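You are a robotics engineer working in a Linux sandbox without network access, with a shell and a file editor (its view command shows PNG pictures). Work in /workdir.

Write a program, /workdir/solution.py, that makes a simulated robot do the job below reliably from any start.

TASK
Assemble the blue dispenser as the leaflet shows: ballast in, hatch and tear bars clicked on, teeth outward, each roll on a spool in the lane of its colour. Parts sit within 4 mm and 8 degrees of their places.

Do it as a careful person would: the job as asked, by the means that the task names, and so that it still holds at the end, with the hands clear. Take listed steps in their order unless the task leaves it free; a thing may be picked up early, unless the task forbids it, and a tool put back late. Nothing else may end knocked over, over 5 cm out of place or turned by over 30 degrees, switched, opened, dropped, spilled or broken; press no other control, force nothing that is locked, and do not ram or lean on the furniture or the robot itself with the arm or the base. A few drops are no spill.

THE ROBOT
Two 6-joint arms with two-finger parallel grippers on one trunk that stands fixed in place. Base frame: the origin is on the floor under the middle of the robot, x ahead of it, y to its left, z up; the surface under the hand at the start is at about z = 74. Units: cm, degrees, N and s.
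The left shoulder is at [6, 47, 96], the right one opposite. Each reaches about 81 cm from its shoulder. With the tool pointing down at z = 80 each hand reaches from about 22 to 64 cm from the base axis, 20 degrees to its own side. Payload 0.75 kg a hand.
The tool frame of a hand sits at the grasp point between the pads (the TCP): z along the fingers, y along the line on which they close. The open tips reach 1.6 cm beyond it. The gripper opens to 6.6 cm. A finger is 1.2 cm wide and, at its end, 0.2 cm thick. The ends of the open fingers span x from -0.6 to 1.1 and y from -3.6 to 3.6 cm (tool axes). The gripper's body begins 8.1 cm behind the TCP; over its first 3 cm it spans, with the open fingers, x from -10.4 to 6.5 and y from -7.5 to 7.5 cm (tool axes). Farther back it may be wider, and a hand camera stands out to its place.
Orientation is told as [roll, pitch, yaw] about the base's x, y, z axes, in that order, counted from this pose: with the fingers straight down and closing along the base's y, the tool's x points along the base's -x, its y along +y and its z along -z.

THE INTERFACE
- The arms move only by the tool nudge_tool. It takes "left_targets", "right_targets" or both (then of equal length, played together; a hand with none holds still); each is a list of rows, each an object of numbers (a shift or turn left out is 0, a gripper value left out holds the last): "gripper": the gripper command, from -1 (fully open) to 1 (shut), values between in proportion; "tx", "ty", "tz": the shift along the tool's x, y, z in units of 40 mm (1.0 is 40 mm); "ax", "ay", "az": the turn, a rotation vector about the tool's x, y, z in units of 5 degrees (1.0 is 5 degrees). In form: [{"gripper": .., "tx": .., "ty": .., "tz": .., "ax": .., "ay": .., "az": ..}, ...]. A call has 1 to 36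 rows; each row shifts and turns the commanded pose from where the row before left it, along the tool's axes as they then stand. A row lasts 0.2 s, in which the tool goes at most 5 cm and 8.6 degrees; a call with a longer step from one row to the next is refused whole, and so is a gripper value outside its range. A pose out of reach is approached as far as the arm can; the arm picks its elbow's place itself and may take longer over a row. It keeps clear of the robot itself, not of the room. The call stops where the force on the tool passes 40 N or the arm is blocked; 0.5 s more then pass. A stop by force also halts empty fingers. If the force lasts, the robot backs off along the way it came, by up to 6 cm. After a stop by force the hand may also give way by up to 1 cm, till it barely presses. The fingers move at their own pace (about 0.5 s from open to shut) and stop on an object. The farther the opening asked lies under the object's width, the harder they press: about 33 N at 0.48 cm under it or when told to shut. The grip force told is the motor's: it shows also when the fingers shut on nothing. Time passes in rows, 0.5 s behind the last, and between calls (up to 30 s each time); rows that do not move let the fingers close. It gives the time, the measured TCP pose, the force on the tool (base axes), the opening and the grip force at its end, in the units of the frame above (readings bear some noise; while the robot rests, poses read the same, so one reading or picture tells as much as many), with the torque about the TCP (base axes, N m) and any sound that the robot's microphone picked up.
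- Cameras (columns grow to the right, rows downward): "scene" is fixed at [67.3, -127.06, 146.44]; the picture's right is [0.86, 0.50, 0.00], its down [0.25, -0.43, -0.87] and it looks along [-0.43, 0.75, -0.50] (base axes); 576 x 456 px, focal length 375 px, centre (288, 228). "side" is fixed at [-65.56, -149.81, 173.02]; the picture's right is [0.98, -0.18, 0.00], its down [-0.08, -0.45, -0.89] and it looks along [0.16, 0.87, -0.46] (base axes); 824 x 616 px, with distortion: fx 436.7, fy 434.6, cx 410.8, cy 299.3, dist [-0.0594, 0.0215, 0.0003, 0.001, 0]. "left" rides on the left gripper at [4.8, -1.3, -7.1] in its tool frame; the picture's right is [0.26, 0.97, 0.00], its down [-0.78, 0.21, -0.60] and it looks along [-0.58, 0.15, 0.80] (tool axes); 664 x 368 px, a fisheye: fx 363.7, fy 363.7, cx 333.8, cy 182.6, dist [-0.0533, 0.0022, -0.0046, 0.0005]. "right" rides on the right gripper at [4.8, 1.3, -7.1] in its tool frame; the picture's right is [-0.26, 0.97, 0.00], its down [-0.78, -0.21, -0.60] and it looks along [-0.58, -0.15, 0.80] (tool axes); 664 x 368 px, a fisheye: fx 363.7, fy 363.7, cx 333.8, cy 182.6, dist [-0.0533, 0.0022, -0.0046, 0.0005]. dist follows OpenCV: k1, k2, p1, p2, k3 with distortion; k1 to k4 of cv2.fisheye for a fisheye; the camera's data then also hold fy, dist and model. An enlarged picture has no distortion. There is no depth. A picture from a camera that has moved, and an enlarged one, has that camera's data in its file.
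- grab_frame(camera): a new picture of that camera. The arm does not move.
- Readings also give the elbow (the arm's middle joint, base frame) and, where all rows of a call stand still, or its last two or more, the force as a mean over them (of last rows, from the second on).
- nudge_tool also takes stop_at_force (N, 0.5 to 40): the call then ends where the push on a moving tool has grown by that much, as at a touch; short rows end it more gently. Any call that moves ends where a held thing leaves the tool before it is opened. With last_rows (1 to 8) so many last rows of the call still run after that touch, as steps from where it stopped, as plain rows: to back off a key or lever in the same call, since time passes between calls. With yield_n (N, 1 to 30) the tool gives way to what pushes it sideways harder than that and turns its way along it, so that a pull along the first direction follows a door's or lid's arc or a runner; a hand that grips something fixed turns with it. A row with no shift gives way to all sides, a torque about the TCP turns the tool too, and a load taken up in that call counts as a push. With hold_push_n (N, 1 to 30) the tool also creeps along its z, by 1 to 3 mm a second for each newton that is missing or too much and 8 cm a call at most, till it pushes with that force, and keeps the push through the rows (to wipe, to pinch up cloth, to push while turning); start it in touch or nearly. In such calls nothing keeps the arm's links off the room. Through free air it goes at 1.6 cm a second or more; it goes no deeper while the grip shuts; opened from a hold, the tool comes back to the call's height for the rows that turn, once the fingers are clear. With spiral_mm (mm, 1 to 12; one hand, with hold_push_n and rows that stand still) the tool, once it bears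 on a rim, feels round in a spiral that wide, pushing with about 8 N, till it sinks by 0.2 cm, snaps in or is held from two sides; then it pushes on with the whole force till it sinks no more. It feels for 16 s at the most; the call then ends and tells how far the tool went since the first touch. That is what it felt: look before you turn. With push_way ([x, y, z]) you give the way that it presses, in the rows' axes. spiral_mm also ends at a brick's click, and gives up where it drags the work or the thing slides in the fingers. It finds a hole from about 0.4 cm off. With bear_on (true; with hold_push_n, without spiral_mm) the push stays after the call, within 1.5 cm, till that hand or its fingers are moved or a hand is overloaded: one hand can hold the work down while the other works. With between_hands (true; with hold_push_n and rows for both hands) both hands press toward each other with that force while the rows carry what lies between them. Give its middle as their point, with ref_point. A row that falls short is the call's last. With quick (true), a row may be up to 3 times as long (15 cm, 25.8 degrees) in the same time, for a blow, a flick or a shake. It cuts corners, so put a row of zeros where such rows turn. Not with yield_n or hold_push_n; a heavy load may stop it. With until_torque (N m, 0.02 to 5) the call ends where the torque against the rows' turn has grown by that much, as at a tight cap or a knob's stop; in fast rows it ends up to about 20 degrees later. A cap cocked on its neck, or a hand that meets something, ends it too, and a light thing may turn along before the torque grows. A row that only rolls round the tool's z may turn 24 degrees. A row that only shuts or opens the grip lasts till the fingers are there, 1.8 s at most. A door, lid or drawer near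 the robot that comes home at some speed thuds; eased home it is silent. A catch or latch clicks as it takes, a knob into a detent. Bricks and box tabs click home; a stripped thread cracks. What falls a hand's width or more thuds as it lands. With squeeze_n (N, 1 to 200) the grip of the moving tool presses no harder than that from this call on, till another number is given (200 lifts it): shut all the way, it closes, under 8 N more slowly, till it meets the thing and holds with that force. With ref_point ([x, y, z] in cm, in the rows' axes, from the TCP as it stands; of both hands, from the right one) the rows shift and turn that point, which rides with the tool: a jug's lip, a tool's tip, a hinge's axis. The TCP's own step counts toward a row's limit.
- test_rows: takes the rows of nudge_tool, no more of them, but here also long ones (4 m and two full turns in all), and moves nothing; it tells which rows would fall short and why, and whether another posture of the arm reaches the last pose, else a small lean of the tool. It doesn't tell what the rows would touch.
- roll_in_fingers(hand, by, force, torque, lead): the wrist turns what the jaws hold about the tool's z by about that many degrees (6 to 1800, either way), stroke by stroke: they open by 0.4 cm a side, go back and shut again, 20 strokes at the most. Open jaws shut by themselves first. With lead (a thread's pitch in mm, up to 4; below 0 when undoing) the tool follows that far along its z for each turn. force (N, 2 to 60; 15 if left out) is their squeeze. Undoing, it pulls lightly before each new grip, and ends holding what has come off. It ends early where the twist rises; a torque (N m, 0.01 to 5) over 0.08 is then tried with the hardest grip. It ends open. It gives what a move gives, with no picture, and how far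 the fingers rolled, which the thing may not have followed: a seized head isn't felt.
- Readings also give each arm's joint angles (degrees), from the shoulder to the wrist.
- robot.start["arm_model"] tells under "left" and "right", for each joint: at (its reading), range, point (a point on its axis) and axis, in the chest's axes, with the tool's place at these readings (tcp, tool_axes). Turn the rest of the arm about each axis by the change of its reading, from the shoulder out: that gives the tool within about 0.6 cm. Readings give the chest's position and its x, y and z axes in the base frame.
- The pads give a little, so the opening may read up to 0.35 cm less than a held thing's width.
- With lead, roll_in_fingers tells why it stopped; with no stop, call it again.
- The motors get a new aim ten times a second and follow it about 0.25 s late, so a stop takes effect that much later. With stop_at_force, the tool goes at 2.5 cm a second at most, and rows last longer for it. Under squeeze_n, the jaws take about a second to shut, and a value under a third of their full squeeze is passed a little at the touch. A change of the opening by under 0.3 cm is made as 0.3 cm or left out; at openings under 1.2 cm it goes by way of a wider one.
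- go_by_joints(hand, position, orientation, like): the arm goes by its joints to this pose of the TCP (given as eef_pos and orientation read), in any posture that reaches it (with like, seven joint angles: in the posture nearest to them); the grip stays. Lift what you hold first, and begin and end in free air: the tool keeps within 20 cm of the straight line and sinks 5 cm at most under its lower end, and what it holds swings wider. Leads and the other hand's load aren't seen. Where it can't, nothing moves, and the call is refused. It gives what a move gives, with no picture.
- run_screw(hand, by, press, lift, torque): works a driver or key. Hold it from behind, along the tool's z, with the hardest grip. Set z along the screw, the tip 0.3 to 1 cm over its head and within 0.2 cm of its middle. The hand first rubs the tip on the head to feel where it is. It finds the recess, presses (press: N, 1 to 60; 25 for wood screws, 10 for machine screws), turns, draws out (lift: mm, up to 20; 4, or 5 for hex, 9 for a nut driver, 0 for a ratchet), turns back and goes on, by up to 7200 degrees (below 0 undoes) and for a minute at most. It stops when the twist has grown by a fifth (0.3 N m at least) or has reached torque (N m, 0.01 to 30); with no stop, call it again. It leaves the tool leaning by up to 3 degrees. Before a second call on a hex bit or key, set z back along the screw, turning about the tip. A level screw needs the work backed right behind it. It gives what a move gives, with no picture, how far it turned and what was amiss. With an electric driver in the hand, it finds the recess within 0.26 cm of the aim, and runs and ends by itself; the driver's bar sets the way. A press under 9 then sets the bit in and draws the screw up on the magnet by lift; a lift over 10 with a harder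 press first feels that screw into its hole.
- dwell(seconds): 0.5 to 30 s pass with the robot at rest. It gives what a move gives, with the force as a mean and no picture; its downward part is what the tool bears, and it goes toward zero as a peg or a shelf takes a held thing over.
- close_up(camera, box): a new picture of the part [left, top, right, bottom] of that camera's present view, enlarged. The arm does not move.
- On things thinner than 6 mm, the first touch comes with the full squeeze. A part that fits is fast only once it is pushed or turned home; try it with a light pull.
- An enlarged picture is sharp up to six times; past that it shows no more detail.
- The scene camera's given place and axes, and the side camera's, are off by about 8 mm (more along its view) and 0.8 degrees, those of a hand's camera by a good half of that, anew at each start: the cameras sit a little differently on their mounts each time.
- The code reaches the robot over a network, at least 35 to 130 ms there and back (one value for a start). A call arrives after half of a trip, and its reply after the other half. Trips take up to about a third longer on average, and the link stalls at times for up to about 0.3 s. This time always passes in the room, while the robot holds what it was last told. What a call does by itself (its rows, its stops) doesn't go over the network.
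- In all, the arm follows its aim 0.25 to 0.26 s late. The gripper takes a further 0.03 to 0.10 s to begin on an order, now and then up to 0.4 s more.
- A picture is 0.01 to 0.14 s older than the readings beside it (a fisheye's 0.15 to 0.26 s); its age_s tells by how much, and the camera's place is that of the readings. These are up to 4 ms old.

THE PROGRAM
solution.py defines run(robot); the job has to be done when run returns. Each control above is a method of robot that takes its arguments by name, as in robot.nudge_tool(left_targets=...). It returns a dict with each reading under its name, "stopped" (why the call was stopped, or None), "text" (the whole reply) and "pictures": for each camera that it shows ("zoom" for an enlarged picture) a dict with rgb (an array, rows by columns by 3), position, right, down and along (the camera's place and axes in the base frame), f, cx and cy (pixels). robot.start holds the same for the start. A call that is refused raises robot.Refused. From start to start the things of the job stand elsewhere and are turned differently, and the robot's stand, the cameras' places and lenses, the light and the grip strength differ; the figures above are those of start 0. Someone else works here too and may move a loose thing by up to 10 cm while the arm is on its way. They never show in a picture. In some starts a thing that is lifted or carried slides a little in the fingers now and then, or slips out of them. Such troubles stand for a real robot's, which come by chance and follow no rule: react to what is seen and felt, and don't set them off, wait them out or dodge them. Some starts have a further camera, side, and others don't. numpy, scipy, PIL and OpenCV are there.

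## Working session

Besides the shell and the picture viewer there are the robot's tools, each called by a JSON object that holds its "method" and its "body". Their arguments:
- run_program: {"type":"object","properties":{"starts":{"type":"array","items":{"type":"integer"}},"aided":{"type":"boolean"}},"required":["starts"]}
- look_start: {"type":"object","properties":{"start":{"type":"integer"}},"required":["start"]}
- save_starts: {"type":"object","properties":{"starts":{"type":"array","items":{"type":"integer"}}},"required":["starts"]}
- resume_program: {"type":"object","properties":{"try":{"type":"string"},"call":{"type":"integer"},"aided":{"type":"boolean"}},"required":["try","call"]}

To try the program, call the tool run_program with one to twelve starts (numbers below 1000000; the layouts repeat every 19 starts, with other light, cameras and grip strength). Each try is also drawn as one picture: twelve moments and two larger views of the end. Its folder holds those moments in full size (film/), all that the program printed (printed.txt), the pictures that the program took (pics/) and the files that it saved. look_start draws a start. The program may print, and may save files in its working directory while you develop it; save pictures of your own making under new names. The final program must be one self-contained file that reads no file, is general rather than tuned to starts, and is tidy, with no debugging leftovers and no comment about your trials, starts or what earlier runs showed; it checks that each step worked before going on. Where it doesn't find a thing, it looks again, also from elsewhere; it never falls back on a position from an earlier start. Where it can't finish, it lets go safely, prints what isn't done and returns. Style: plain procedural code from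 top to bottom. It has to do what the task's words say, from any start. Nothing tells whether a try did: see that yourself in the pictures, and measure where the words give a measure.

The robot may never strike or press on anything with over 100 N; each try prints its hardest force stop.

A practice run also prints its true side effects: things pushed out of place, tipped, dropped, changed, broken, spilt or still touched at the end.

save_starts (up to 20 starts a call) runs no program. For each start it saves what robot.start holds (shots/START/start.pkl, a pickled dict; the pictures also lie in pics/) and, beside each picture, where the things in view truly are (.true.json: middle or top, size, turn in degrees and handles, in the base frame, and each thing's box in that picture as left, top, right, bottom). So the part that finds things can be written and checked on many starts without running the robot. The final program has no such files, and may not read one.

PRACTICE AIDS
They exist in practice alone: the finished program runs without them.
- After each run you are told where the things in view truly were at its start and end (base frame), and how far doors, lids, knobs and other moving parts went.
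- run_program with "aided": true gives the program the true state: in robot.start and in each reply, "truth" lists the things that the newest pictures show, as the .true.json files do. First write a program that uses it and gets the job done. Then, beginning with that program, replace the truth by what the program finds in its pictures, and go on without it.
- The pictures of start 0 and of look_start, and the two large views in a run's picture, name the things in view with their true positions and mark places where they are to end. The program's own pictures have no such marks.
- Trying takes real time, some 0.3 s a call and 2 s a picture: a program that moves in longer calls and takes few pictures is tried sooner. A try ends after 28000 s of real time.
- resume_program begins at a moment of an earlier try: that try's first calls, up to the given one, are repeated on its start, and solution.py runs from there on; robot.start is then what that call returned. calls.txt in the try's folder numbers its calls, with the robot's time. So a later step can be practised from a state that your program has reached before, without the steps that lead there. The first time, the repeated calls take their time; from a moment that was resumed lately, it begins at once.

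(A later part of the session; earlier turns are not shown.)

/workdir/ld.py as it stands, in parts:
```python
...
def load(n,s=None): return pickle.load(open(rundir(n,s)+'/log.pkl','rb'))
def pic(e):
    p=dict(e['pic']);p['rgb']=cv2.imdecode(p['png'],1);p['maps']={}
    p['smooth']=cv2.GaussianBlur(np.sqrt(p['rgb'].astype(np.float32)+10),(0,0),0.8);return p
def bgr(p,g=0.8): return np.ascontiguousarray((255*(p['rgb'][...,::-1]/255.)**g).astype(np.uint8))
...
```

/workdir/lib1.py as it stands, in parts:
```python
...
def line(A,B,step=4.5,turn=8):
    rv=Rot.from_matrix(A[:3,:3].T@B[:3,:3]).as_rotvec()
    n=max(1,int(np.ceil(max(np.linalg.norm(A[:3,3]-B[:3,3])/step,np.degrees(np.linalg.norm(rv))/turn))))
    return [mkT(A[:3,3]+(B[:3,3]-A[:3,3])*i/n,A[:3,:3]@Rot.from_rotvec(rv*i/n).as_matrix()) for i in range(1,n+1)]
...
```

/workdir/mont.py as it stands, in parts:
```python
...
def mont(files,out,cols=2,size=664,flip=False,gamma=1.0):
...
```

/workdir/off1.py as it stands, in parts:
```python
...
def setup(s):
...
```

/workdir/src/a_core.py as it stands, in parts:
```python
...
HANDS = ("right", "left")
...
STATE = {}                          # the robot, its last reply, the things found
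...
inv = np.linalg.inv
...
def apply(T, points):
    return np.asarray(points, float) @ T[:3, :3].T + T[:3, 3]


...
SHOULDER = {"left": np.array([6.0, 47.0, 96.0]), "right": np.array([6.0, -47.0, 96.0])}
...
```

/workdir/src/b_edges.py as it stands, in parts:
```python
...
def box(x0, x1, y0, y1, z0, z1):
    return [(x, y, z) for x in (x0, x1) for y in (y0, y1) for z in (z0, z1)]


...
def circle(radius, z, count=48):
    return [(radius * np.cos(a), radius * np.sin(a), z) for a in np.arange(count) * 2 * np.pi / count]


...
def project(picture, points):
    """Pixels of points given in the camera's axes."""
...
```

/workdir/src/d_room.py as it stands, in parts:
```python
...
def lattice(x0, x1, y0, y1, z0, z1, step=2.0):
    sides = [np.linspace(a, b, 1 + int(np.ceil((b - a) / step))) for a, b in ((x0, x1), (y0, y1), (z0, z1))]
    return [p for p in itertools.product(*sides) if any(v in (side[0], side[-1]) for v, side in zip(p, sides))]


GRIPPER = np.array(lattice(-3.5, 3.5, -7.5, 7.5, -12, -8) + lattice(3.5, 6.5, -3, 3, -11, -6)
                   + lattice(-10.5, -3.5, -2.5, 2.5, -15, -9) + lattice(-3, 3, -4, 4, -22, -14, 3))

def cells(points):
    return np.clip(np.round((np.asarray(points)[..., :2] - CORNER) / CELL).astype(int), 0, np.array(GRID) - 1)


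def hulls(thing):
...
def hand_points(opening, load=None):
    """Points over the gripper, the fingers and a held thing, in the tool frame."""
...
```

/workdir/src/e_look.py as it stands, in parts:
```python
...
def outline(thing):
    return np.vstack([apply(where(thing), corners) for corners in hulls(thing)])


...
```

```bash
cd /workdir && cat src/e_look.py src/f_plan.py
```

```text
# ---------------------------------------------------------------- close looks at known things

ON_TOP = (1.0, 1.0, 0.12, 0.4, 0.4, 10)       # how far a standing thing may be from where it is expected
IN_HAND = (0.5, 0.5, 0.5, 5, 5, 5)


def where(thing):
    return tool(thing["hand"]) @ thing["in_hand"] if thing.get("hand") else thing["T"]


def outline(thing):
    return np.vstack([apply(where(thing), corners) for corners in hulls(thing)])


def screened(picture, things):
    """The picture, knowing that these things hide what lies behind them."""
    screens = [(inv(where(thing)) @ picture["camera"], MODELS[thing["kind"]]["planes"]) for thing in things]
    return dict(picture, screens=picture["screens"] + screens)


def refine(thing, picture, spread, reach=0.6, turns=(0,)):
    """Fits a thing near where it is expected (reach in cm); returns the match and its pose in the room."""
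    model, T = MODELS[thing["kind"]], inv(picture["camera"]) @ where(thing)
    scale = picture["f"] / norm(T[:3, 3])
    guesses = search(model, picture, [T @ flat(0, 0, angle, 0) for angle in turns], reach * scale)[:2] + [T]
    quality, found = max((fit(model, picture, guess, spread, anchor=T) for guess in guesses), key=lambda pair: pair[0])
    return quality, picture["camera"] @ found


# ---------------------------------------------------------------- choosing grasps

TILTS = (0, 14, -14, 28, -28, 38, -38, 46, -46)


def grasp(tip, axes, width, opening, cost):
    """A way to hold a thing: the tool's pose in its frame, the thing's width there, the opening to come with."""
    return dict(G=pose(np.asarray(tip) - axes @ TIP, axes), width=width, opening=opening, cost=cost)


def grasps_from_above(kind):
    """Grasps for a thing that stands on the table; each may lean about the line on which the fingers close."""
    result = []
    for tilt, flip in itertools.product(TILTS, (0, 180)):
        sine, cost = np.sin(np.radians(tilt)), (tilt / 25) ** 2

        def add(y, z, yaw, width, opening, extra=0.0, sunk=0.0):
            axes = turn("z", yaw + flip) @ DOWN @ turn("y", tilt)
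            tip = np.array([0, y, z + 0.5 * abs(sine)]) + sunk / 2 * np.r_[axes[:2, 2], 0]
            result.append(grasp(tip, axes, width, opening, cost + extra))

        if kind in ("ballast", "hatch"):
            add(0, 1.35 if kind == "ballast" else 0.92, 0, 1.15, 3.0)
            if abs(tilt) < 30:
                add(0, 1.35 if kind == "ballast" else 0.92, 90, 4.95 if kind == "ballast" else 4.25, OPEN, 1.5)
        elif kind == "bar":
            add(0, 0.3, 90, 3.35, 5.0)
            add(-0.2, 0.45, 0, 2.0, 3.8, ROUGH)
        elif kind == "spool":
            add(0, 0.55, 0, 1.6, 3.2)
        elif kind == "roll":
            add(4.615, 0.4, 0, 1.6, 3.4, sunk=1.1)
        elif kind == "reel":
            add(4.355, 0.42, 0, 2.1, 3.4, sunk=1.1)
    return result


def grasps_across_faces():
    """Grasps over both faces of a roll and the rim of its spool."""
    inward = turn("x", 90)
    return [grasp((0, 3.05, 0), turn("z", skew) @ inward @ turn("z", flip), 3.0, OPEN, (skew / 14) ** 2)
            for skew in (0, 10, -10, 20, -20) for flip in (0, 180)]


ROUGH = 12.0        # the cost of a grasp that is good only for bringing a thing nearer


def alike(kind, T):
    """The poses in which a thing looks the same as at T."""
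    angles = range(0, 360, 12) if kind in ROUND else (0,) if kind == "bar" else (0, 180)
    return [T @ flat(0, 0, angle, 0) for angle in angles]


def strain(hand, *poses):
    """How awkward these poses are for the arm; infinite out of reach."""
    worst = 0.0
    for T in poses:
        q = joints_for(hand, T)
        if q is None:
            return np.inf
        squeezed = np.array([(55 - q[2]) / 14, (q[2] - 140) / 12, (36 - q[4]) / 12, (q[4] - 106) / 8, (abs(q[5]) - 110) / 40])
        worst = max(worst, np.sum(squeezed.clip(0) ** 2) + (q[3] / 90) ** 2)
    return worst


def distances(thing, points):
    """How near each point comes to a thing's solids; below zero inside."""
    local = apply(inv(where(thing)), points)
    near = norm(local, axis=1) < (19 if thing["kind"] in ("body", "board") else 9)
    result = np.full(len(points), 3.0)
    if near.any():
        result[near] = np.min([(local[near] @ own[:, :3].T + own[:, 3]).max(1) for own in MODELS[thing["kind"]]["planes"]], axis=0)
    return result


def crowding(hand, T, opening, without, ground):
    """How tight the room is round the hand at T; infinite where it would touch something."""
    own = hand_points(opening)
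    points, margin = apply(T, own), 0.07 * (TIP[2] - own[:, 2])
    if (points[:, 2] - ground[tuple(cells(points).T)] - margin).min() < 0.1:
        return np.inf
    room = min([1.0] + [(distances(thing, points) - margin).min() for thing in STATE["things"]
                        if not thing.get("hand") and not any(thing is other for other in without)])
    return np.inf if room < 0.08 else 0.2 / room - 0.2


def best_pose(hand, hold, poses, opening, without, ground):
    """The cost and the thing's pose, of those given, at which this grasp is easiest."""
    options = []
    for T in poses:
        P = T @ hold["G"]
        if norm(P[:3, 3] - 20 * P[:3, 2] - SHOULDER[hand]) < 61:
            options.append((strain(hand, P, lifted(P, 4)), len(options), T))
    best = np.inf, None
    for cost, _, T in sorted(options):
        if cost >= best[0]:
            break
        cost += crowding(hand, T @ hold["G"], opening, without, ground)
        if cost < best[0]:
            best = cost, T
    return best


def options_for(holds, poses, without, extra=None):
    """For each hand and grasp that works at one of the poses: (cost, hand, grasp, the thing's pose)."""
    ground = heights(1.0, STATE["things"])
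    result = []
    for hand, hold in itertools.product(HANDS, holds):
        opening = hold["opening"] if extra is None else min(OPEN, hold["width"] + extra)
        cost, T = best_pose(hand, hold, poses, opening, without, ground)
        if cost < np.inf:
            result.append((cost + hold["cost"] / 2, hand, hold, T))
    return sorted(result, key=lambda option: option[0])


def meeting(giver, holds):
    """Where the other hand can take over what the giver holds: (cost, the giver's pose, the taker's grasp)."""
    taker, thing = OTHER[giver], ARM[giver]["holds"]
    ground, random = heights(2.0), np.random.default_rng(0)
    turned = [dict(hold, G=flat(0, 0, angle, 0) @ hold["G"]) for hold in holds for angle in range(0, 360, 20)] \
        if thing["kind"] in ROUND else holds
    giving = cKDTree(np.vstack([hand_points(ARM[giver]["opening"] + extra) for extra in (0, 1.5)]))
    apart = [hold for hold in turned if all(
        (giving.query(apply(thing["in_hand"] @ hold["G"] @ pose((0, 0, -back)), own))[0] - 1.2 + 0.12 * own[:, 2]).min() > 0
        for own in [hand_points(hold["opening"])] for back in (0, 3, 6))]
    if not apart:
        return np.inf, None, None
    relative = np.array([thing["in_hand"] @ hold["G"] for hold in apart])
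    options = []
    for _ in range(900):
        azimuth = random.uniform(20, 130) * np.sign(-SHOULDER[giver][1])
        axes = turn("z", azimuth) @ turn("y", -random.uniform(10, 85)) @ turn("z", random.uniform(-180, 180)) @ DOWN
        T = pose(random.uniform((27, -12, 84), (48, 12, 102)) - axes @ thing["in_hand"][:3, 3], axes)
        cost = strain(giver, T, T @ pose((0, 0, -5))) + (T[2, 3] - 84) / 20
        if cost < 3:
            taking = T @ relative
            wrists = taking[:, :3, 3] - 23 * taking[:, :3, 2] - SHOULDER[taker]
            handy = np.flatnonzero((np.abs(norm(wrists, axis=1) - 47) < 11) & (taking[:, 2, 2] < -0.15))
            for i in random.permutation(handy)[:8]:
                options.append((cost + apart[i]["cost"] / 2 + strain(taker, taking[i], taking[i] @ pose((0, 0, -6))),
                                len(options), T, i))
    for cost, _, T, i in sorted(options):
        if cost == np.inf:
            break
        clouds = [arm_points(giver, joints_for(giver, T), hand_points(3.5, thing)),
                  arm_points(taker, joints_for(taker, T @ relative[i]), hand_points(OPEN))]
        if min(headroom(cloud, ground) for cloud in clouds) > 3.5:
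            return cost, T, apart[i]
    return np.inf, None, None
```

```bash
cd /workdir && cat dev.py exp.py x3.py
```

```text
# ================= development harness
import pickle, time
np.set_printoptions(precision=2, suppress=True, linewidth=200)
LOG = []
class Spy:
    def __init__(s, robot): s.r = robot; s.start = robot.start; s.Refused = robot.Refused; s.n = 0
    def __getattr__(s, name):
        def call(**kw):
            r = getattr(s.r, name)(**kw); s.n += 1
            if name not in ('grab_frame', 'close_up'):
                LOG.append(dict(kind=name, n=s.n, kw=kw, r={k: v for k, v in r.items() if k != 'pictures'}, arm={h: {k: np.copy(ARM[h][k]) for k in ('command', 'side', 'q')} for h in HANDS}))
                extra = [l for l in r['text'].split('\n') if not l.startswith(('clock', 'left_', 'right_', 'chest', 'left joints', 'right joints'))]
                if extra or r['stopped']: print('   [%d] %s %s' % (s.n, r['stopped'] or '', ' | '.join(extra)[:400]))
            if r.get('truth'): STATE['truth'] = r['truth']
            return r
        return call
_prepared = prepared
def prepared(hand, picture):
    p = _prepared(hand, picture)
    q = {k: v for k, v in p.items() if k not in ('smooth', 'maps', 'rgb')}
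    q['png'] = cv2.imencode('.jpg', p['rgb'], [cv2.IMWRITE_JPEG_QUALITY, 98, cv2.IMWRITE_JPEG_SAMPLING_FACTOR, cv2.IMWRITE_JPEG_SAMPLING_FACTOR_444])[1]
    LOG.append(dict(kind='pic', n=STATE['robot'].n, pic=q, tool=tool(hand), tag=STATE.get('tag'), truth=STATE.get('truth'), opening=ARM[hand]['opening'], other=tool(OTHER[hand])))
    return p
def savelog():
    pickle.dump(LOG, open('log.pkl', 'wb'))
def checkpoint():
    pickle.dump((ARM, {k: v for k, v in STATE.items() if k not in ('robot', 'reply')}, STATE['robot'].n), open('cp_%04d.pkl' % STATE['robot'].n, 'wb'))
    print('CHECKPOINT', STATE['robot'].n)

_refine = refine
def refine(thing, picture, *a, **k):
    q, T = _refine(thing, picture, *a, **k)
    e = next(e for e in LOG[::-1] if e['kind'] == 'pic'); e.setdefault('fits', []).append((thing['kind'], T)); e.setdefault('priors', []).append((thing['kind'], where(thing), q))
    return q, T
def truth(name):
    return [t for t in STATE['robot'].start['truth'] if name in t['name']]
def tpose(t): return flat(t['centre'][0], t['centre'][1], t['yaw'], t['centre'][2] - t['size'][2] / 2)
def swing(h, T, opening=None):
    q = joints_for(h, T)
    if q is None: raise Trouble('unreach %s %s' % (T[:3, 3], backward(h, T)))
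    return follow(h, joint_line(h, ARM[h]['q'], q), opening)
def axes_for(yaw, tilt=0, way=0): return turn('z', way) @ turn('y', -tilt) @ turn('z', -way) @ turn('z', yaw) @ DOWN
def calib_all(B):
    rng = np.random.default_rng(1)
    P = apply(B, (0, 0, 4)); corners = apply(B, box(-9, 9, -11, 11, 0, 8))
    for h in HANDS:
        park(OTHER[h]); c = []
        while len(c) < 7:
            T = view_pose(h, P, rng.uniform(23, 32), axes_for(rng.uniform(-90, 190) * (1 if h == 'right' else -1), rng.uniform(0, 50), rng.uniform(-180, 180)))
            q = joints_for(h, T)
            if q is None: continue
            pts = apply(T, [[0, 0, 2], [-11, 0, -9], [0, 8, -8], [0, -8, -8], [7, 0, -8]])
            if pts[:, 2].min() < 88 or pts[:, 0].min() < 24 or pts[:, 0].max() > 60 or abs(q[3]) > 100: continue
            c.append((q[5], T))
        for _, T in sorted(c, key=lambda a: a[0]):
            travel(h, T); STATE['tag'] = 'cal'
            pic = close_view(h, corners); ql, Tb = sight_body(pic, B)
            if ql > .5: STATE['sightings'].append((h, pic['q'], Tb))
            else: print('cal miss', ql)
    park('left')
    B, res = calibrate(B); print('cal', res, B[:3, 3], heading(B[:3, 0]))
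    for h in HANDS: print(ARM[h]['calibration'].round(2).tolist())
    return B

KINDS = (('body', 'body'), ('weight', 'ballast'), ('hatch', 'hatch'), ('tear', 'bar'), ('board', 'board'), ('roll', 'roll'), ('axle', 'spool'))
def things_from_truth(tr):
    STATE['things'] = []
    for t in tr:
        k = [b for a, b in KINDS if a in t['name']]
        if k: STATE['things'].append(dict(kind=k[0], T=lifted(tpose(t), {'roll': 1.5, 'spool': 2.2, 'body': 74.13 - tpose(t)[2, 3]}.get(k[0], 0)), name=t['name']))
    X = np.arange(GRID[0])[:, None] * CELL + np.zeros(GRID); Y = np.arange(GRID[1])[None] * CELL + CORNER[1] + np.zeros(GRID)
    c = np.where(Y < -56, 82, TABLE)
    STATE['clutter'] = np.maximum(c, np.where((X > 70) & (Y > -20), TABLE + (X - 70) * 1.4, TABLE)).astype(np.float32)
def find(name): return [t for t in STATE['things'] if name in t['name']]

def restore(robot):
    import base64, zlib
    arm, state, n = pickle.loads(zlib.decompress(base64.b64decode(CP)))
    ARM.update(arm); STATE.update(state); STATE['robot'] = Spy(robot); STATE['robot'].n = n; take_readings(robot.start)
    for h in HANDS: ARM[h].setdefault('lens', dict(model='fisheye', f=363.7, fy=363.7, cx=333.8, cy=182.6, dist=[-0.0533, 0.0022, -0.0046, 0.0005], size=(664, 368)))

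def grasp_pose(kind, along, tilt=0, flip=0):
    tip = {'ballast': 1.4, 'hatch': 0.95, 'bar': 0.35}[kind] + .5 * abs(np.sin(np.radians(tilt)))
    axes = turn('z', along + flip) @ DOWN @ turn('y', tilt)
    return pose(np.array([0, 0, tip]) - axes @ TIP, axes)
def show(tag, h, T=None):
    r = STATE['reply']; print('%-10s n=%d' % (tag, STATE['robot'].n), 'err', None if T is None else np.r_[apply(tool(h), TIP) - apply(T, TIP), to_six(inv(T) @ tool(h))[3:]], 'F', r[h + '_contact_force'], 'open', r[h + '_opening'], r[h + '_grasp_force'])
def pick(h, t, G, opening):
    travel(h, lifted(t['T'] @ G, 3), opening); STATE['tag'] = 'pick ' + t['kind']
    q, T = refine(t, close_view(h, outline(t)), ON_TOP, 1.0, (-4, 0, 4)); print('seen', t['kind'], q, to_six(inv(t['T']) @ T)); t['T'] = T
    P = T @ G
    print('settle', settle(h, lifted(P, 2), .1)); show('hover', h, lifted(P, 2))
    slide(h, lifted(P, .6)); show('low', h, lifted(P, .6)); slide(h, P); show('down', h, P)
    grip(h, 0); show('shut', h, P)
    t['hand'], t['in_hand'] = h, inv(tool(h)) @ t['T']; ARM[h]['holds'] = t
    slide(h, lifted(P, 4)); show('up', h, lifted(P, 4)); inhand(h, t)
def inhand(h, t, pic=None):
    STATE['tag'] = 'hand ' + t['kind']
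    q, T = refine(t, pic or close_view(h, outline(t)), IN_HAND, .4); print('inhand', q, to_six(inv(where(t)) @ T)); t['in_hand'] = inv(tool(h)) @ T
def over(h, t, S, height):
    body = find('body')[0]; STATE['tag'] = 'over ' + t['kind']
    pic = close_view(h, np.vstack([outline(t), apply(body['T'] @ S, box(-4, 4, -4, 4, -1, 1))]))
    inhand(h, t, pic)
    q, T = refine(body, screened(pic, [t]), (.5, .5, .2, .4, .4, 1), .4); print('body', q, to_six(inv(body['T']) @ T)); body['T'] = T
    P = T @ S @ inv(t['in_hand']); n = STATE['robot'].n
    slide(h, lifted(P, height + .5)); slide(h, lifted(P, height))
    print('settle', settle(h, lifted(P, height), point=t['in_hand'][:3, 3]), STATE['robot'].n - n); rel('over', t, S)
    return P
def rel(tag, t, S):
    r = STATE['reply']; h = t['hand']; print('%-10s n=%d' % (tag, STATE['robot'].n), 'rel', to_six(inv(find('body')[0]['T'] @ S) @ where(t)), 'F', r[h + '_contact_force'], r[h + '_opening'])
def push(h, force, rows=5, **kw):
    T = tool(h); a, b = (forward(h, joints_for(h, X))[0] for X in (T, lifted(T, -.5))); way = (inv(a) @ b)[:3, 3]
    take_readings(STATE['robot'].nudge_tool(**{h + '_targets': [{}] * rows}, hold_push_n=force, push_way=(way / norm(way)).tolist(), **kw)); forget_command(h)
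def let_go(h, opening):
    t = ARM[h]['holds']; t['T'] = where(t); t['hand'] = None; ARM[h]['holds'] = None
    grip(h, opening); T = tool(h); slide(h, lifted(T, 4)); show('clear', h, lifted(T, 4)); return t
def verify(h, t, S):
    body = find('body')[0]; STATE['tag'] = 'verify ' + t['kind']
    pic = close_view(h, np.vstack([outline(t), apply(body['T'] @ S, box(-4, 4, -4, 4, -1, 1))]))
    q, T = refine(body, screened(pic, [t]), (.5, .5, .2, .4, .4, 1), .4); print('body', q, to_six(inv(body['T']) @ T)); body['T'] = T
    q, T = refine(t, screened(pic, [body]), IN_HAND, .4); print('verify', q, to_six(inv(body['T'] @ S) @ T)); t['T'] = T
def best_flip(h, t, S, along):
    B = find('body')[0]['T']; o = []
    for flip in (0, 180):
        for sym in ((0,) if t['kind'] == 'bar' else (0, 180)):
            G = grasp_pose(t['kind'], along, 0, flip); S2 = S @ flat(0, 0, sym, 0)
            qs = [joints_for(h, lifted(X @ G, 3)) for X in (t['T'], B @ S2)]
            if all(q is not None for q in qs): o.append((max(abs(q[5]) for q in qs), G, S2))
    return min(o, key=lambda a: a[0])[1:]
```

```bash
cd /workdir && cat x4.py x6.py; cat build.sh mkcp.py pv.py off1.py t3.py
```

```text
def run(robot):
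    wake_up(Spy(robot)); things_from_truth(robot.start['truth'])
    try:
        body = find('body')[0]; body['T'] = calib_all(body['T']); checkpoint()
        h = 'right'
        t = find('weight')[0]; G, S = best_flip(h, t, pose((0, -5.36, 1.02)), 0)
        pick(h, t, G, 3.0); travel(h, lifted(body['T'] @ S @ inv(t['in_hand']), 6))
        P = over(h, t, S, 3.4); checkpoint()
        for z in (2.8, 2.2, 1.2, .6): slide(h, lifted(P, z)); rel('z%g' % z, t, S)
        push(h, 4); rel('push', t, S)
        let_go(h, 1.7); verify(h, t, S); checkpoint()
        t = find('hatch')[0]; G, S = best_flip(h, t, pose((0, -5.36, 3.79 - .45)), 0)
        pick(h, t, G, 3.0); travel(h, lifted(body['T'] @ S @ inv(t['in_hand']), 4))
        P = over(h, t, S, .9); checkpoint()
        slide(h, lifted(P, .4)); rel('touch', t, S)
        for f in (4, 8, 12, 16, 20, 25): push(h, f); rel('push%d' % f, t, S)
        let_go(h, 2.2); verify(h, t, S); checkpoint()
        t = min(find('tear'), key=lambda t: t['T'][0, 3]); G, S = best_flip(h, t, pose((5.61, -9.525, 6.99)), 90)
        pick(h, t, G, 5.0); checkpoint(); travel(h, lifted(body['T'] @ S @ inv(t['in_hand']), 3))
        P = over(h, t, S, 1.0); checkpoint()
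        slide(h, lifted(P, .5)); rel('touch', t, S)
        for f in (4, 8, 12, 16, 20, 25): push(h, f); rel('push%d' % f, t, S)
        let_go(h, 4.4); verify(h, t, S); checkpoint()
    finally: savelog()
def relto(tag, t, S):
    r = STATE['reply']; h = t['hand']; d = inv(S) @ where(t); print('%-10s n=%d' % (tag, STATE['robot'].n), 'rel', d[:3, 3], 'axis', np.degrees(d[:2, 2]), 'F', r[h + '_contact_force'], r[h + '_opening'])
def run(robot):
    restore(robot)
    try:
        body = find('body')[0]
        travel('right', pose((42, -8, 96), axes_for(90, 0, 0)))
        for yaw in (90, 0, 180):
            travel('right', pose((40, -10, 96), axes_for(yaw - 30, 0, 0))); P = apply(tool('right'), (0, 0, -8))
            if yaw == 90: travel('left', view_pose('left', P, 30, axes_for(-70, 50, -70)))
            STATE['tag'] = 'gripper'; close_view('left', apply(tool('right'), box(-10, 7, -8, 8, -20, 2)))
        park('right'); h = 'left'
        t = find('red')[0]; sp = find('axle')[1]
        H = grasps_from_above('roll')
        c, _, g, T = [o for o in options_for(H, alike('roll', t['T']), [t]) if o[1] == h][0]; t['T'] = T
        pick(h, t, g['G'], g['opening']); checkpoint()
        g2 = dict(g, G=inv(t['in_hand']), opening=3.0)
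        c, S = best_pose(h, g2, alike('roll', sp['T']), 3.0, [sp], heights(1, STATE['things'])); print(c); sp['T'] = S
        travel(h, lifted(S @ g2['G'], 5)); STATE['tag'] = 'over roll'
        pic = close_view(h, np.vstack([outline(t), outline(sp)])); inhand(h, t, pic)
        q, T = refine(sp, screened(pic, [t]), ON_TOP[:5] + (.01,), .8); print('spool', q, to_six(inv(sp['T']) @ T)); sp['T'] = S = T
        P = S @ inv(t['in_hand']); slide(h, lifted(P, 4.2))
        print('settle', settle(h, lifted(P, 3.5), point=t['in_hand'][:3, 3])); relto('over', t, S); checkpoint()
        for f in (3, 3, 5): push(h, f, 10); relto('push', t, S)
        push(h, 1, 10); relto('unload', t, S)
        STATE['tag'] = 'on'; wide_view(h); checkpoint()
        let_go(h, 3.2)
        STATE['things'] = [x for x in STATE['things'] if x is not sp]; t['kind'] = 'reel'; t['T'] = S
        STATE['tag'] = 'reel'; q, T = refine(t, close_view(h, outline(t)), ON_TOP, .5); print('reel', q, to_six(inv(S) @ T))
        H = grasps_from_above('reel')
        c, _, g, T = [o for o in options_for(H, alike('roll', t['T']), [t]) if o[1] == h][0]; t['T'] = T
        pick(h, t, g['G'], g['opening']); checkpoint()
        H = [g for g in grasps_across_faces() if g['cost'] < 1]
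        t0 = time.time(); c, T, g = meeting(h, H); print('meet', c, time.time() - t0, T[:3, 3], T[:3, 2], joints_for(h, T))
        travel(h, T); inhand(h, t); o = 'right'
        travel(o, where(t) @ g['G'] @ pose((0, 0, -6)), 6.6); print(ARM[o]['q']); STATE['tag'] = 'meet'
        pic = close_view(o, outline(t)); q, T = refine(t, pic, (.4, .4, .4, .7, .7, .01), .6); print('taker sees', q, to_six(inv(where(t)) @ T)); checkpoint()
        P = T @ g['G']; slide(o, P @ pose((0, 0, -2))); slide(o, P); show('taker', o, P)
        grip(o, 0); show('shut', o, P); wide_view(o); wide_view(h)
        Tg = tool(h); grip(h, 3.4); show('giver', h, Tg); show('taker', o, P)
        t['hand'], t['in_hand'] = o, inv(tool(o)) @ T; ARM[h]['holds'] = None; ARM[o]['holds'] = t
        slide(h, Tg @ pose((0, 0, -6))); inhand(o, t); close_view(h, outline(t)); park(h); checkpoint(); h = o
        S = pose((5.61, 3.77, 6.92), turn('y', 90) @ turn('z', 90)); g2 = dict(g, G=inv(t['in_hand']))
        seats = [X @ flat(0, 0, a, 0) for X in (S, S @ pose(axes=turn('y', 180))) for a in range(0, 360, 5)]
        seats = [body['T'] @ X for X in seats]
        c, S = best_pose(h, g2, seats, 3.8, [], heights(1, STATE['things'])); print(c); S = inv(body['T']) @ S
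        travel(h, lifted(body['T'] @ S @ g2['G'], 9.5)); P = over(h, t, S, 8.2); checkpoint()
        for f in (3, 3, 3, 3, 5): push(h, f, 10); rel('push', t, S)
        push(h, 1, 10); rel('unload', t, S)
        let_go(h, 3.9); verify(h, t, S); wide_view(h); checkpoint()
    finally: savelog()
#!/bin/bash
# build.sh files... : sources + dev harness + experiment
cd /workdir; cat src/[a-z]_*.py "$@" > solution.py; python3 -c "import ast;ast.parse(open('solution.py').read())"
import sys,glob,zlib,base64
f=glob.glob(f'runs/{int(sys.argv[1]):03d}_start{sys.argv[3] if len(sys.argv)>3 else "*"}/cp_{int(sys.argv[2]):04d}.pkl')[0]
open('cp.py','w').write('\nCP = %r\n'%base64.b64encode(zlib.compress(open(f,'rb').read())))
exec(open('/workdir/ld.py').read())
import argparse
p=argparse.ArgumentParser();p.add_argument('run');p.add_argument('-t',default='');p.add_argument('-n',default='');p.add_argument('-S',default=None);p.add_argument('-c',type=int,default=4);p.add_argument('-s',type=int,default=400);p.add_argument('-o',default='v/a.png');p.add_argument('-g',type=float,default=.75)
a=p.parse_args();L=load(a.run,a.S);ims=[]
def want(n):
    if not a.n: return True
    for w in a.n.split(','):
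        lo,hi=(w.split('-')*2)[:2]
        if int(lo)<=n<=int(hi): return True
for e in L:
    if e['kind']=='pic' and any(t in str(e['tag']) for t in a.t.split(',')) and want(e['n']):
        P=pic(e);im=bgr(P,a.g)
        for kind,T in e.get('fits',[]): draw(MODELS[kind],P,inv(P['camera'])@T,im)
        cv2.putText(im,'%d %s %s'%(e['n'],P['hand'][0],e['tag']),(4,24),0,.8,(0,255,255),2);ims.append(im)
mont(ims,a.o,a.c,a.s);print(len(ims))
exec(open('ld.py').read()); exec(open('exp.py').read())
import time
def setup(s):
    st=pickle.load(open(f'shots/{s}/start.pkl','rb'))
    import json
    tr={}
    for f in glob.glob(f'shots/{s}/**/*.true.json',recursive=True):
        j=json.load(open(f)); j=j if isinstance(j,list) else j.get('things',j)
        for t in j: tr[(t['name'],tuple(t.get('centre',t.get('middle',()))))]=t
    STATE.clear(); things_from_truth(list(tr.values())); STATE.pop('clutter')
    for h in HANDS: ARM[h]=dict(calibration=np.array([np.zeros(6),FLEX,np.zeros(6)]),holds=None,opening=6.6,q=np.array([0,0,90,0,90,0.]))
    return list(tr.values())
def tl(g): 
    return '%d/%d'%(round(np.degrees(np.arccos(min(1,abs(g['G'][2,2]))))),round(g['width']*10))
def best(a,b):
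    d=[(x[0]+y[0],x[1],x[2]) for x in a for y in b if x[1]==y[1] and x[2] is y[2]]
    s='pick %s place %s'%([ '%s%.1f:%s'%(h[0],o[0],tl(o[2])) for h in HANDS for o in [x for x in a if x[1]==h][:1]],[ '%s%.1f:%s'%(h[0],o[0],tl(o[2])) for h in HANDS for o in [x for x in b if x[1]==h][:1]])
    if d: c,h,g=min(d,key=lambda x:x[0]); s+=' direct %s %.1f %s'%(h,c,tl(g))
    else: s+=' NO DIRECT'
    return s
if __name__=='__main__':
  for s in map(int,sys.argv[1:]):
    t0=time.time();setup(s);B=find('body')[0]['T'];print('==',s,B[:2,3],heading(B[:3,0]).round())
    for name,S in (('weight',pose((0,-5.36,1.9))),('hatch',pose((0,-5.36,3.34)))):
        t=find(name)[0];H=grasps_from_above(t['kind'])
        print(' ',name,best(options_for(H,alike(t['kind'],t['T']),[t]),options_for(H,alike(t['kind'],B@S),[t],0.4)))
    H=grasps_from_above('bar')
    for t,x in zip(find('tear'),LANES): print('  bar',best(options_for(H,[t['T']],[t]),options_for([g for g in H if g['cost']<ROUGH],[B@pose((x,-9.525,6.99))],[t],0.8)))
    H=grasps_across_faces()
    for x in LANES:
        S=B@pose((x,3.77,6.92),turn('y',90)@turn('z',90))
        oo=options_for(H,[S@flat(0,0,a,0) for a in range(-30,31,5)],[],0.8); print('  lane',[ '%s%.1f:%d'%(h[0],o[0],np.degrees(np.arccos(-(o[3]@o[2]['G'])[2,2]))) for h in HANDS for o in [x for x in oo if x[1]==h][:1]])
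    for k in ('roll','axle'):
        for t in find(k):
            H=grasps_from_above(t['kind'] if k=='roll' or t['T'][2,3]<76.5 else 'reel'); print('  ',t['name'],t['T'][:3,3],best(options_for(H,alike('roll',t['T']),[t]),[])[:-18])
    print('  time',time.time()-t0)
exec(open('ld.py').read())
L=load(17);ims=[]
for e in L:
    if e['kind']=='pic' and e['tag']=='gripper':
        P=pic(e);im=bgr(P,.45);T=inv(P['camera'])@e['other'];print(inv(T)[:3,3])
        im=cv2.resize(im,None,fx=1.5,fy=1.5,interpolation=cv2.INTER_CUBIC)
        for u,v in 1.5*project(P,apply(T,GRIPPER)): cv2.circle(im,(int(u),int(v)),1,(0,0,255),-1)
        ims.append(im[:760,100:900])
mont(ims,'v/a.png',3,660)
```

View /workdir/start0/pics/000_scene.png

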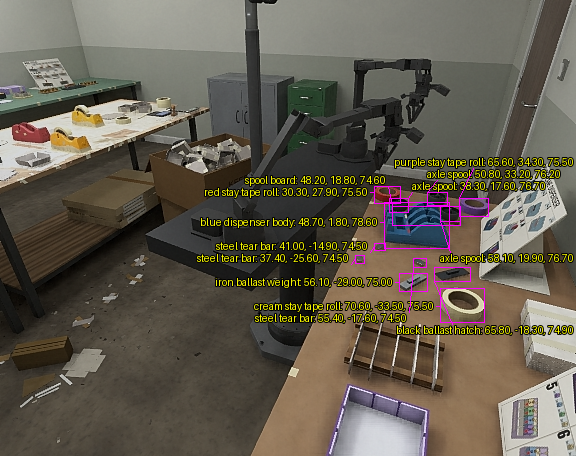

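```bash
cd /workdir && cat ld.py lay.py mont.py; ls shots shots/0 shots/0/pics runs; python3 t3.py
```

```text
import glob,pickle,sys
for f in sorted(glob.glob('/workdir/src/[a-z]_*.py')): exec(open(f).read())
np.set_printoptions(precision=2,suppress=True,linewidth=220)
from mont import mont
def rundir(n,s=None): return sorted(glob.glob(f'/workdir/runs/{int(n):03d}_start{"*" if s is None else s}'))[0]
def load(n,s=None): return pickle.load(open(rundir(n,s)+'/log.pkl','rb'))
def pic(e):
    p=dict(e['pic']);p['rgb']=cv2.imdecode(p['png'],1);p['maps']={}
    p['smooth']=cv2.GaussianBlur(np.sqrt(p['rgb'].astype(np.float32)+10),(0,0),0.8);return p
def bgr(p,g=0.8): return np.ascontiguousarray((255*(p['rgb'][...,::-1]/255.)**g).astype(np.uint8))
def draw(m,p,T,img=None,col=(0,0,255)):
    a=bgr(p) if img is None else img
    s=visible(m,p,T)
    if len(s['points']):
        for u,v in project(p,apply(T,s['points'])): cv2.circle(a,(int(round(u)),int(round(v))),1,col,-1)
    return a
import json,glob,pickle,sys
def truth(s):
    T={}
    for f in glob.glob(f'shots/{s}/pics/*.true.json'):
        for t in json.load(open(f))['things']:
            T[(t['name'],tuple(t['centre']))]=t
    return sorted(T.values(),key=lambda t:t['name'])
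if __name__=='__main__':
  for s in range(19):
    d=pickle.load(open(f'shots/{s}/start.pkl','rb'))
    print('==',s,d['left_eef_pos'],d['right_eef_pos'],d['chest position'],d['chest axes'][0],list(d['pictures']), d['pictures']['scene']['position'],d['pictures']['scene']['f'], d['pictures']['right']['f'],d['pictures']['right']['rgb'].shape)
    for t in truth(s):
        print('  ',t['name'][:22].ljust(22),t['centre'],t['size'],t['yaw'],t['tilt'], {k:v for k,v in t.items() if k not in('name','centre','size','yaw','tilt','box','foot_top_z')} or '')
import sys,cv2,numpy as np,os
def mont(files,out,cols=2,size=664,flip=False,gamma=1.0):
    ims=[]
    for f in files:
        a=cv2.imread(f) if isinstance(f,str) else f
        if flip: a=a[::-1,::-1]
        s=size/max(a.shape[:2]); a=cv2.resize(a,None,fx=s,fy=s,interpolation=cv2.INTER_AREA if s<1 else cv2.INTER_CUBIC)
        if gamma!=1: a=(255*(a/255.)**gamma).astype(np.uint8)
        a=a.copy()
        if isinstance(f,str): cv2.putText(a,os.path.basename(f)[:-4],(4,16),0,0.5,(0,255,255),1)
        ims.append(a)
    H=max(a.shape[0] for a in ims)
    ims=[np.pad(a,((0,H-a.shape[0]),(0,size-a.shape[1]),(0,0))) for a in ims]
    while len(ims)%cols: ims.append(ims[0]*0)
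    cv2.imwrite(out,np.vstack([np.hstack(ims[i:i+cols]) for i in range(0,len(ims),cols)]))
if __name__=='__main__':
    import argparse,glob
    p=argparse.ArgumentParser();p.add_argument('dir');p.add_argument('ids',nargs='*');p.add_argument('-o',default='v/a.png');p.add_argument('-c',type=int,default=2);p.add_argument('-s',type=int,default=664);p.add_argument('-f',action='store_true');p.add_argument('-g',type=float,default=1.)
    a=p.parse_args()
    d=a.dir if os.path.isdir(a.dir) and not a.dir.isdigit() else glob.glob(f'runs/{int(a.dir):03d}_*')[0]
    fs=[]
    for i in a.ids:
        fs+=sorted(glob.glob(f'{d}/pics/{int(i):03d}_*.png')) if i.isdigit() else sorted(glob.glob(f'{d}/{i}'))
    mont(fs,a.o,a.c,a.s,a.f,a.g)
runs:
002_start1
003_start0
004_start0
005_start0
006_start18
007_start9
008_start11
008_start16
008_start8
008_start9
009_start9
010_start9
011_start9
012_start9
013_start9
014_start9
015_start9
016_start9
017_start9

shots:
0
1
10
11
12
13
14
15
16
17
18
2
3
4
5
6
7
8
9

shots/0:
pics
start.pkl

shots/0/pics:
000_left.json
000_left.png
000_left.true.json
000_right.json
000_right.png
000_right.true.json
000_scene.json
000_scene.png
000_scene.true.json
000_side.json
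000_side.png
000_side.true.json
[-16.06  24.59 -12.45]
[ 24.86  15.69 -12.54]
[-24.6  -15.88 -13.03]
```

View /workdir/v/a.png

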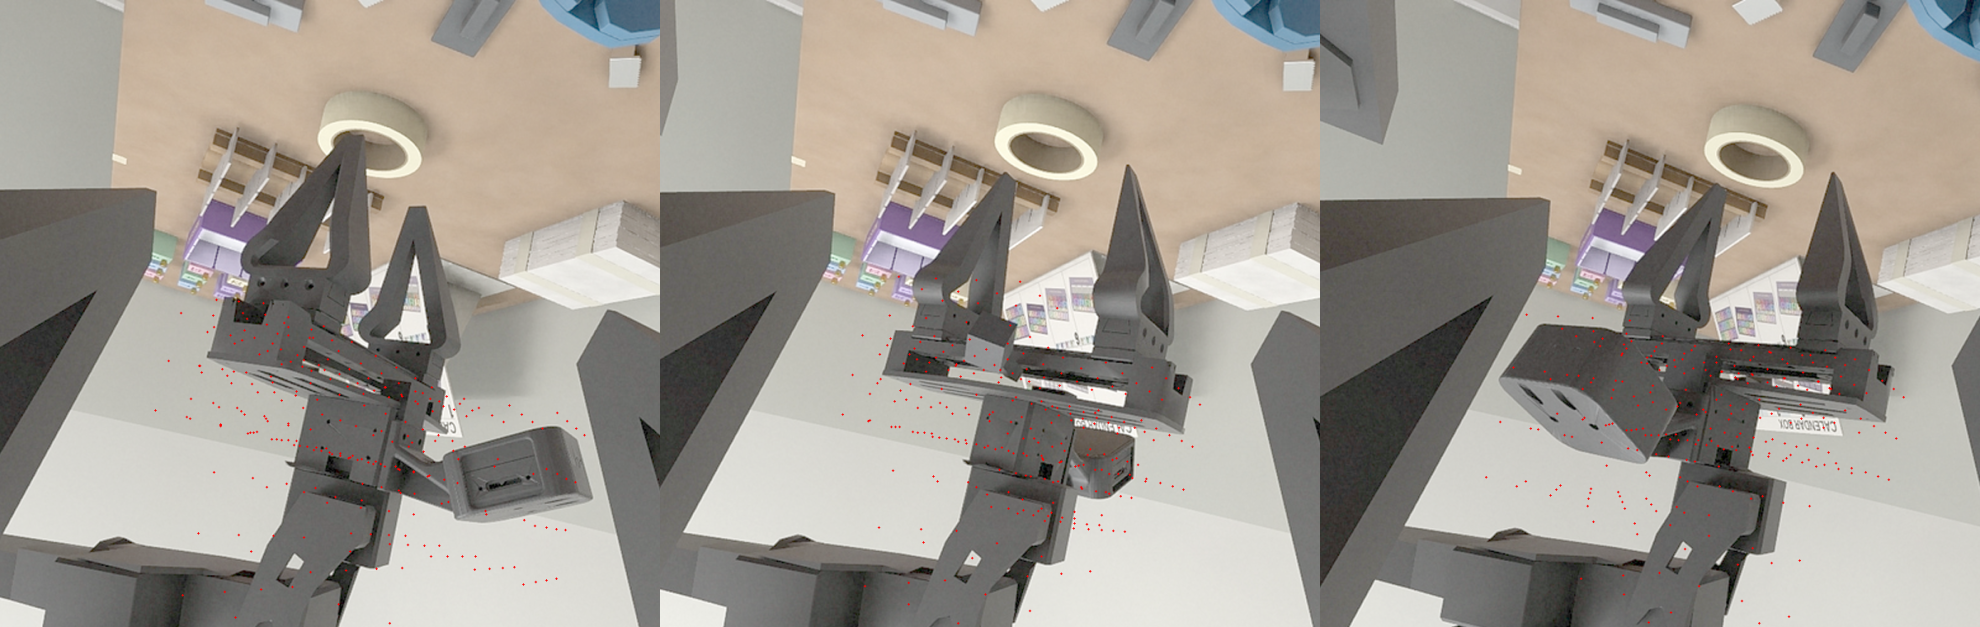

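```bash
cd /workdir && cat > t3.py <<'EOF'
exec(open('ld.py').read())
L=load(17);ims=[]
boxes=[((-2.2,2.8,-7.5,7.5,-10.2,-8.1),(0,0,255)),((3.5,6.4,0,2.6,-9.2,-6.4),(0,255,0)),((-10.5,-5.3,-2.2,2.2,-13,-7.9),(255,0,0)),((-2.6,2.8,-2.2,2.2,-15,-10.2),(0,255,255)),((-2.6,2.8,-2.2,2.2,-21,-15),(255,0,255))]
for e in L:
    if e['kind']=='pic' and e['tag']=='gripper':
        P=pic(e);im=bgr(P,.45);T=inv(P['camera'])@e['other'];print(inv(T)[:3,3])
        im=cv2.resize(im,None,fx=1.5,fy=1.5,interpolation=cv2.INTER_CUBIC)
        for b,col in boxes:
            c=np.array(box(*b));px=1.5*project(P,apply(T,c))
            for i in range(8):
                for j in range(i):
                    if (c[i]!=c[j]).sum()==1: cv2.line(im,tuple(px[i].astype(int)),tuple(px[j].astype(int)),col,1)
        for u,v in 1.5*project(P,apply(T,hand_points(6.6)[len(GRIPPER):])): cv2.circle(im,(int(u),int(v)),1,(0,0,255),-1)
        ims.append(im[100:760,150:850])
mont(ims,'v/a.png',3,660)
EOF
python3 t3.py
```

```text
[-16.06  24.59 -12.45]
[ 24.86  15.69 -12.54]
[-24.6  -15.88 -13.03]
```

View /workdir/v/a.png

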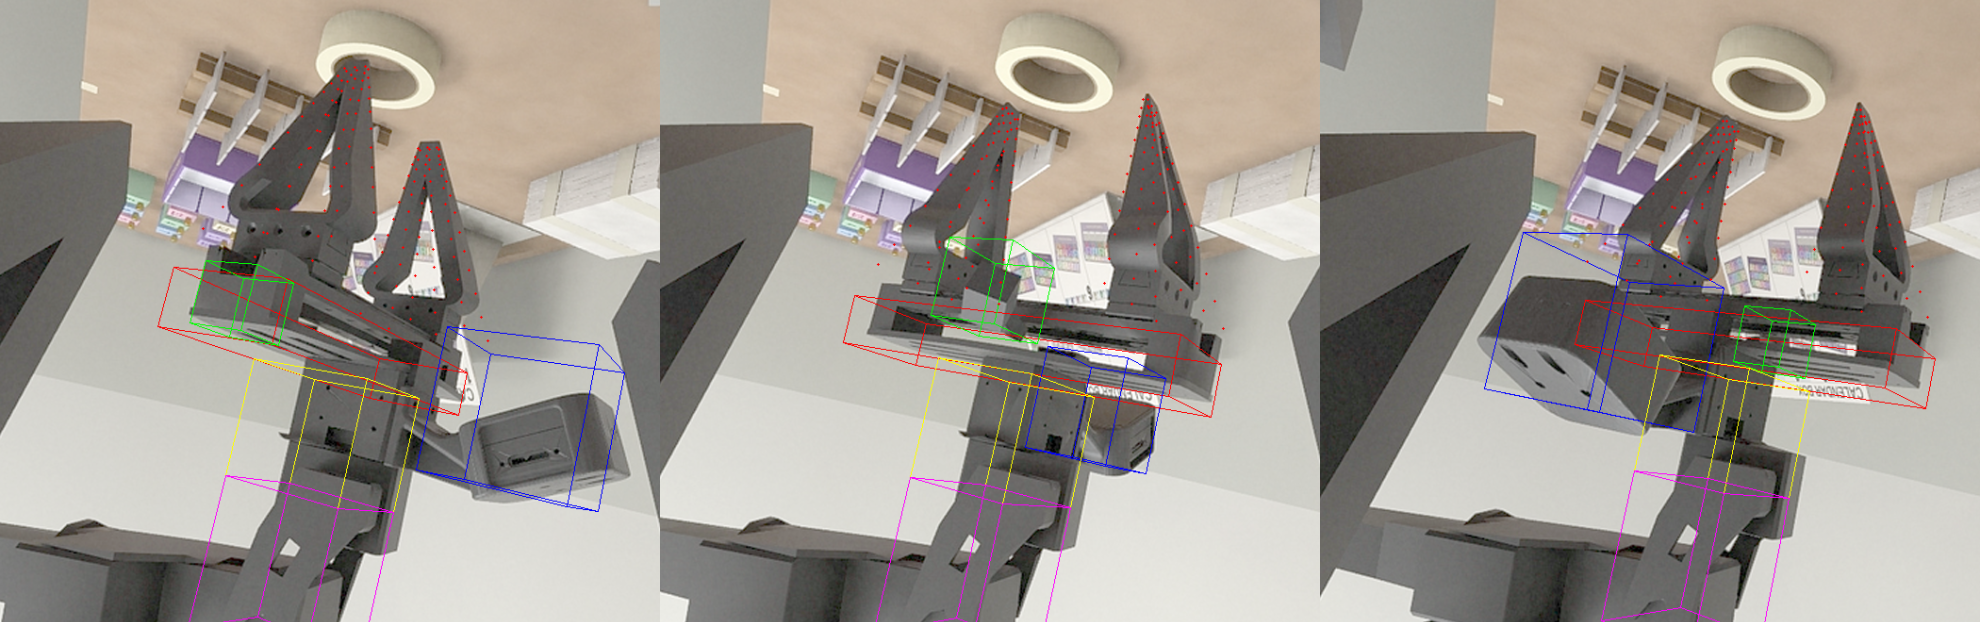

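```bash
cd /workdir && python3 - <<'EOF'
import re
s=open('src/d_room.py').read()
a=s.index('GRIPPER = ');b=s.index('\n\n\ndef cells')
s=s[:a]+'''GRIPPER = np.array(lattice(-2.2, 2.4, -7.2, 7.2, -10.2, -7.8) + lattice(3.5, 6.4, -2.6, 2.6, -9.2, -6.6)
                   + lattice(-10.5, -5, -2.2, 2.2, -13.3, -8.9) + lattice(-2.6, 2.6, -2.4, 2.4, -21, -11, 2.6))'''+s[b:]
open('src/d_room.py','w').write(s)
EOF
cat > lay2.py <<'EOF'
exec(open('off1.py').read().split("if __name__")[0])
ims=[]
col={'body':(200,120,0),'ballast':(120,120,120),'hatch':(0,0,0),'bar':(0,160,0),'board':(60,120,180),'spool':(0,140,255)}
for s in range(19):
    setup(s);im=np.full((400,520,3),255,np.uint8)
    f=lambda p:np.c_[(50-p[:,1])*4.6,(90-p[:,0])*4.6+20].astype(np.int32)
    for h in HANDS:
        for r in (58,): cv2.circle(im,tuple(f(SHOULDER[h][None])[0].tolist()),int(r*4.6),(200,200,200),1)
    for t in sorted(STATE['things'],key=lambda t:t['kind']!='board'):
        c=col.get(t['kind']) or ((0,0,255) if 'red' in t['name'] else (200,0,160) if 'purple' in t['name'] else (0,200,220))
        cv2.polylines(im,[cv2.convexHull(f(outline(t)))],True,c,2)
        if t['kind'] in('body','bar'):
            p=f(apply(t['T'],[(0,0,0),(0,-10 if t['kind']=='body' else -3,0)]));cv2.line(im,tuple(p[0].tolist()),tuple(p[1].tolist()),c,2)
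    cv2.putText(im,str(s),(5,25),0,1,(0,0,0),2);ims.append(im[:340])
mont(ims,'v/a.png',5,400)
EOF
python3 lay2.py
```

```text
(no output)
```

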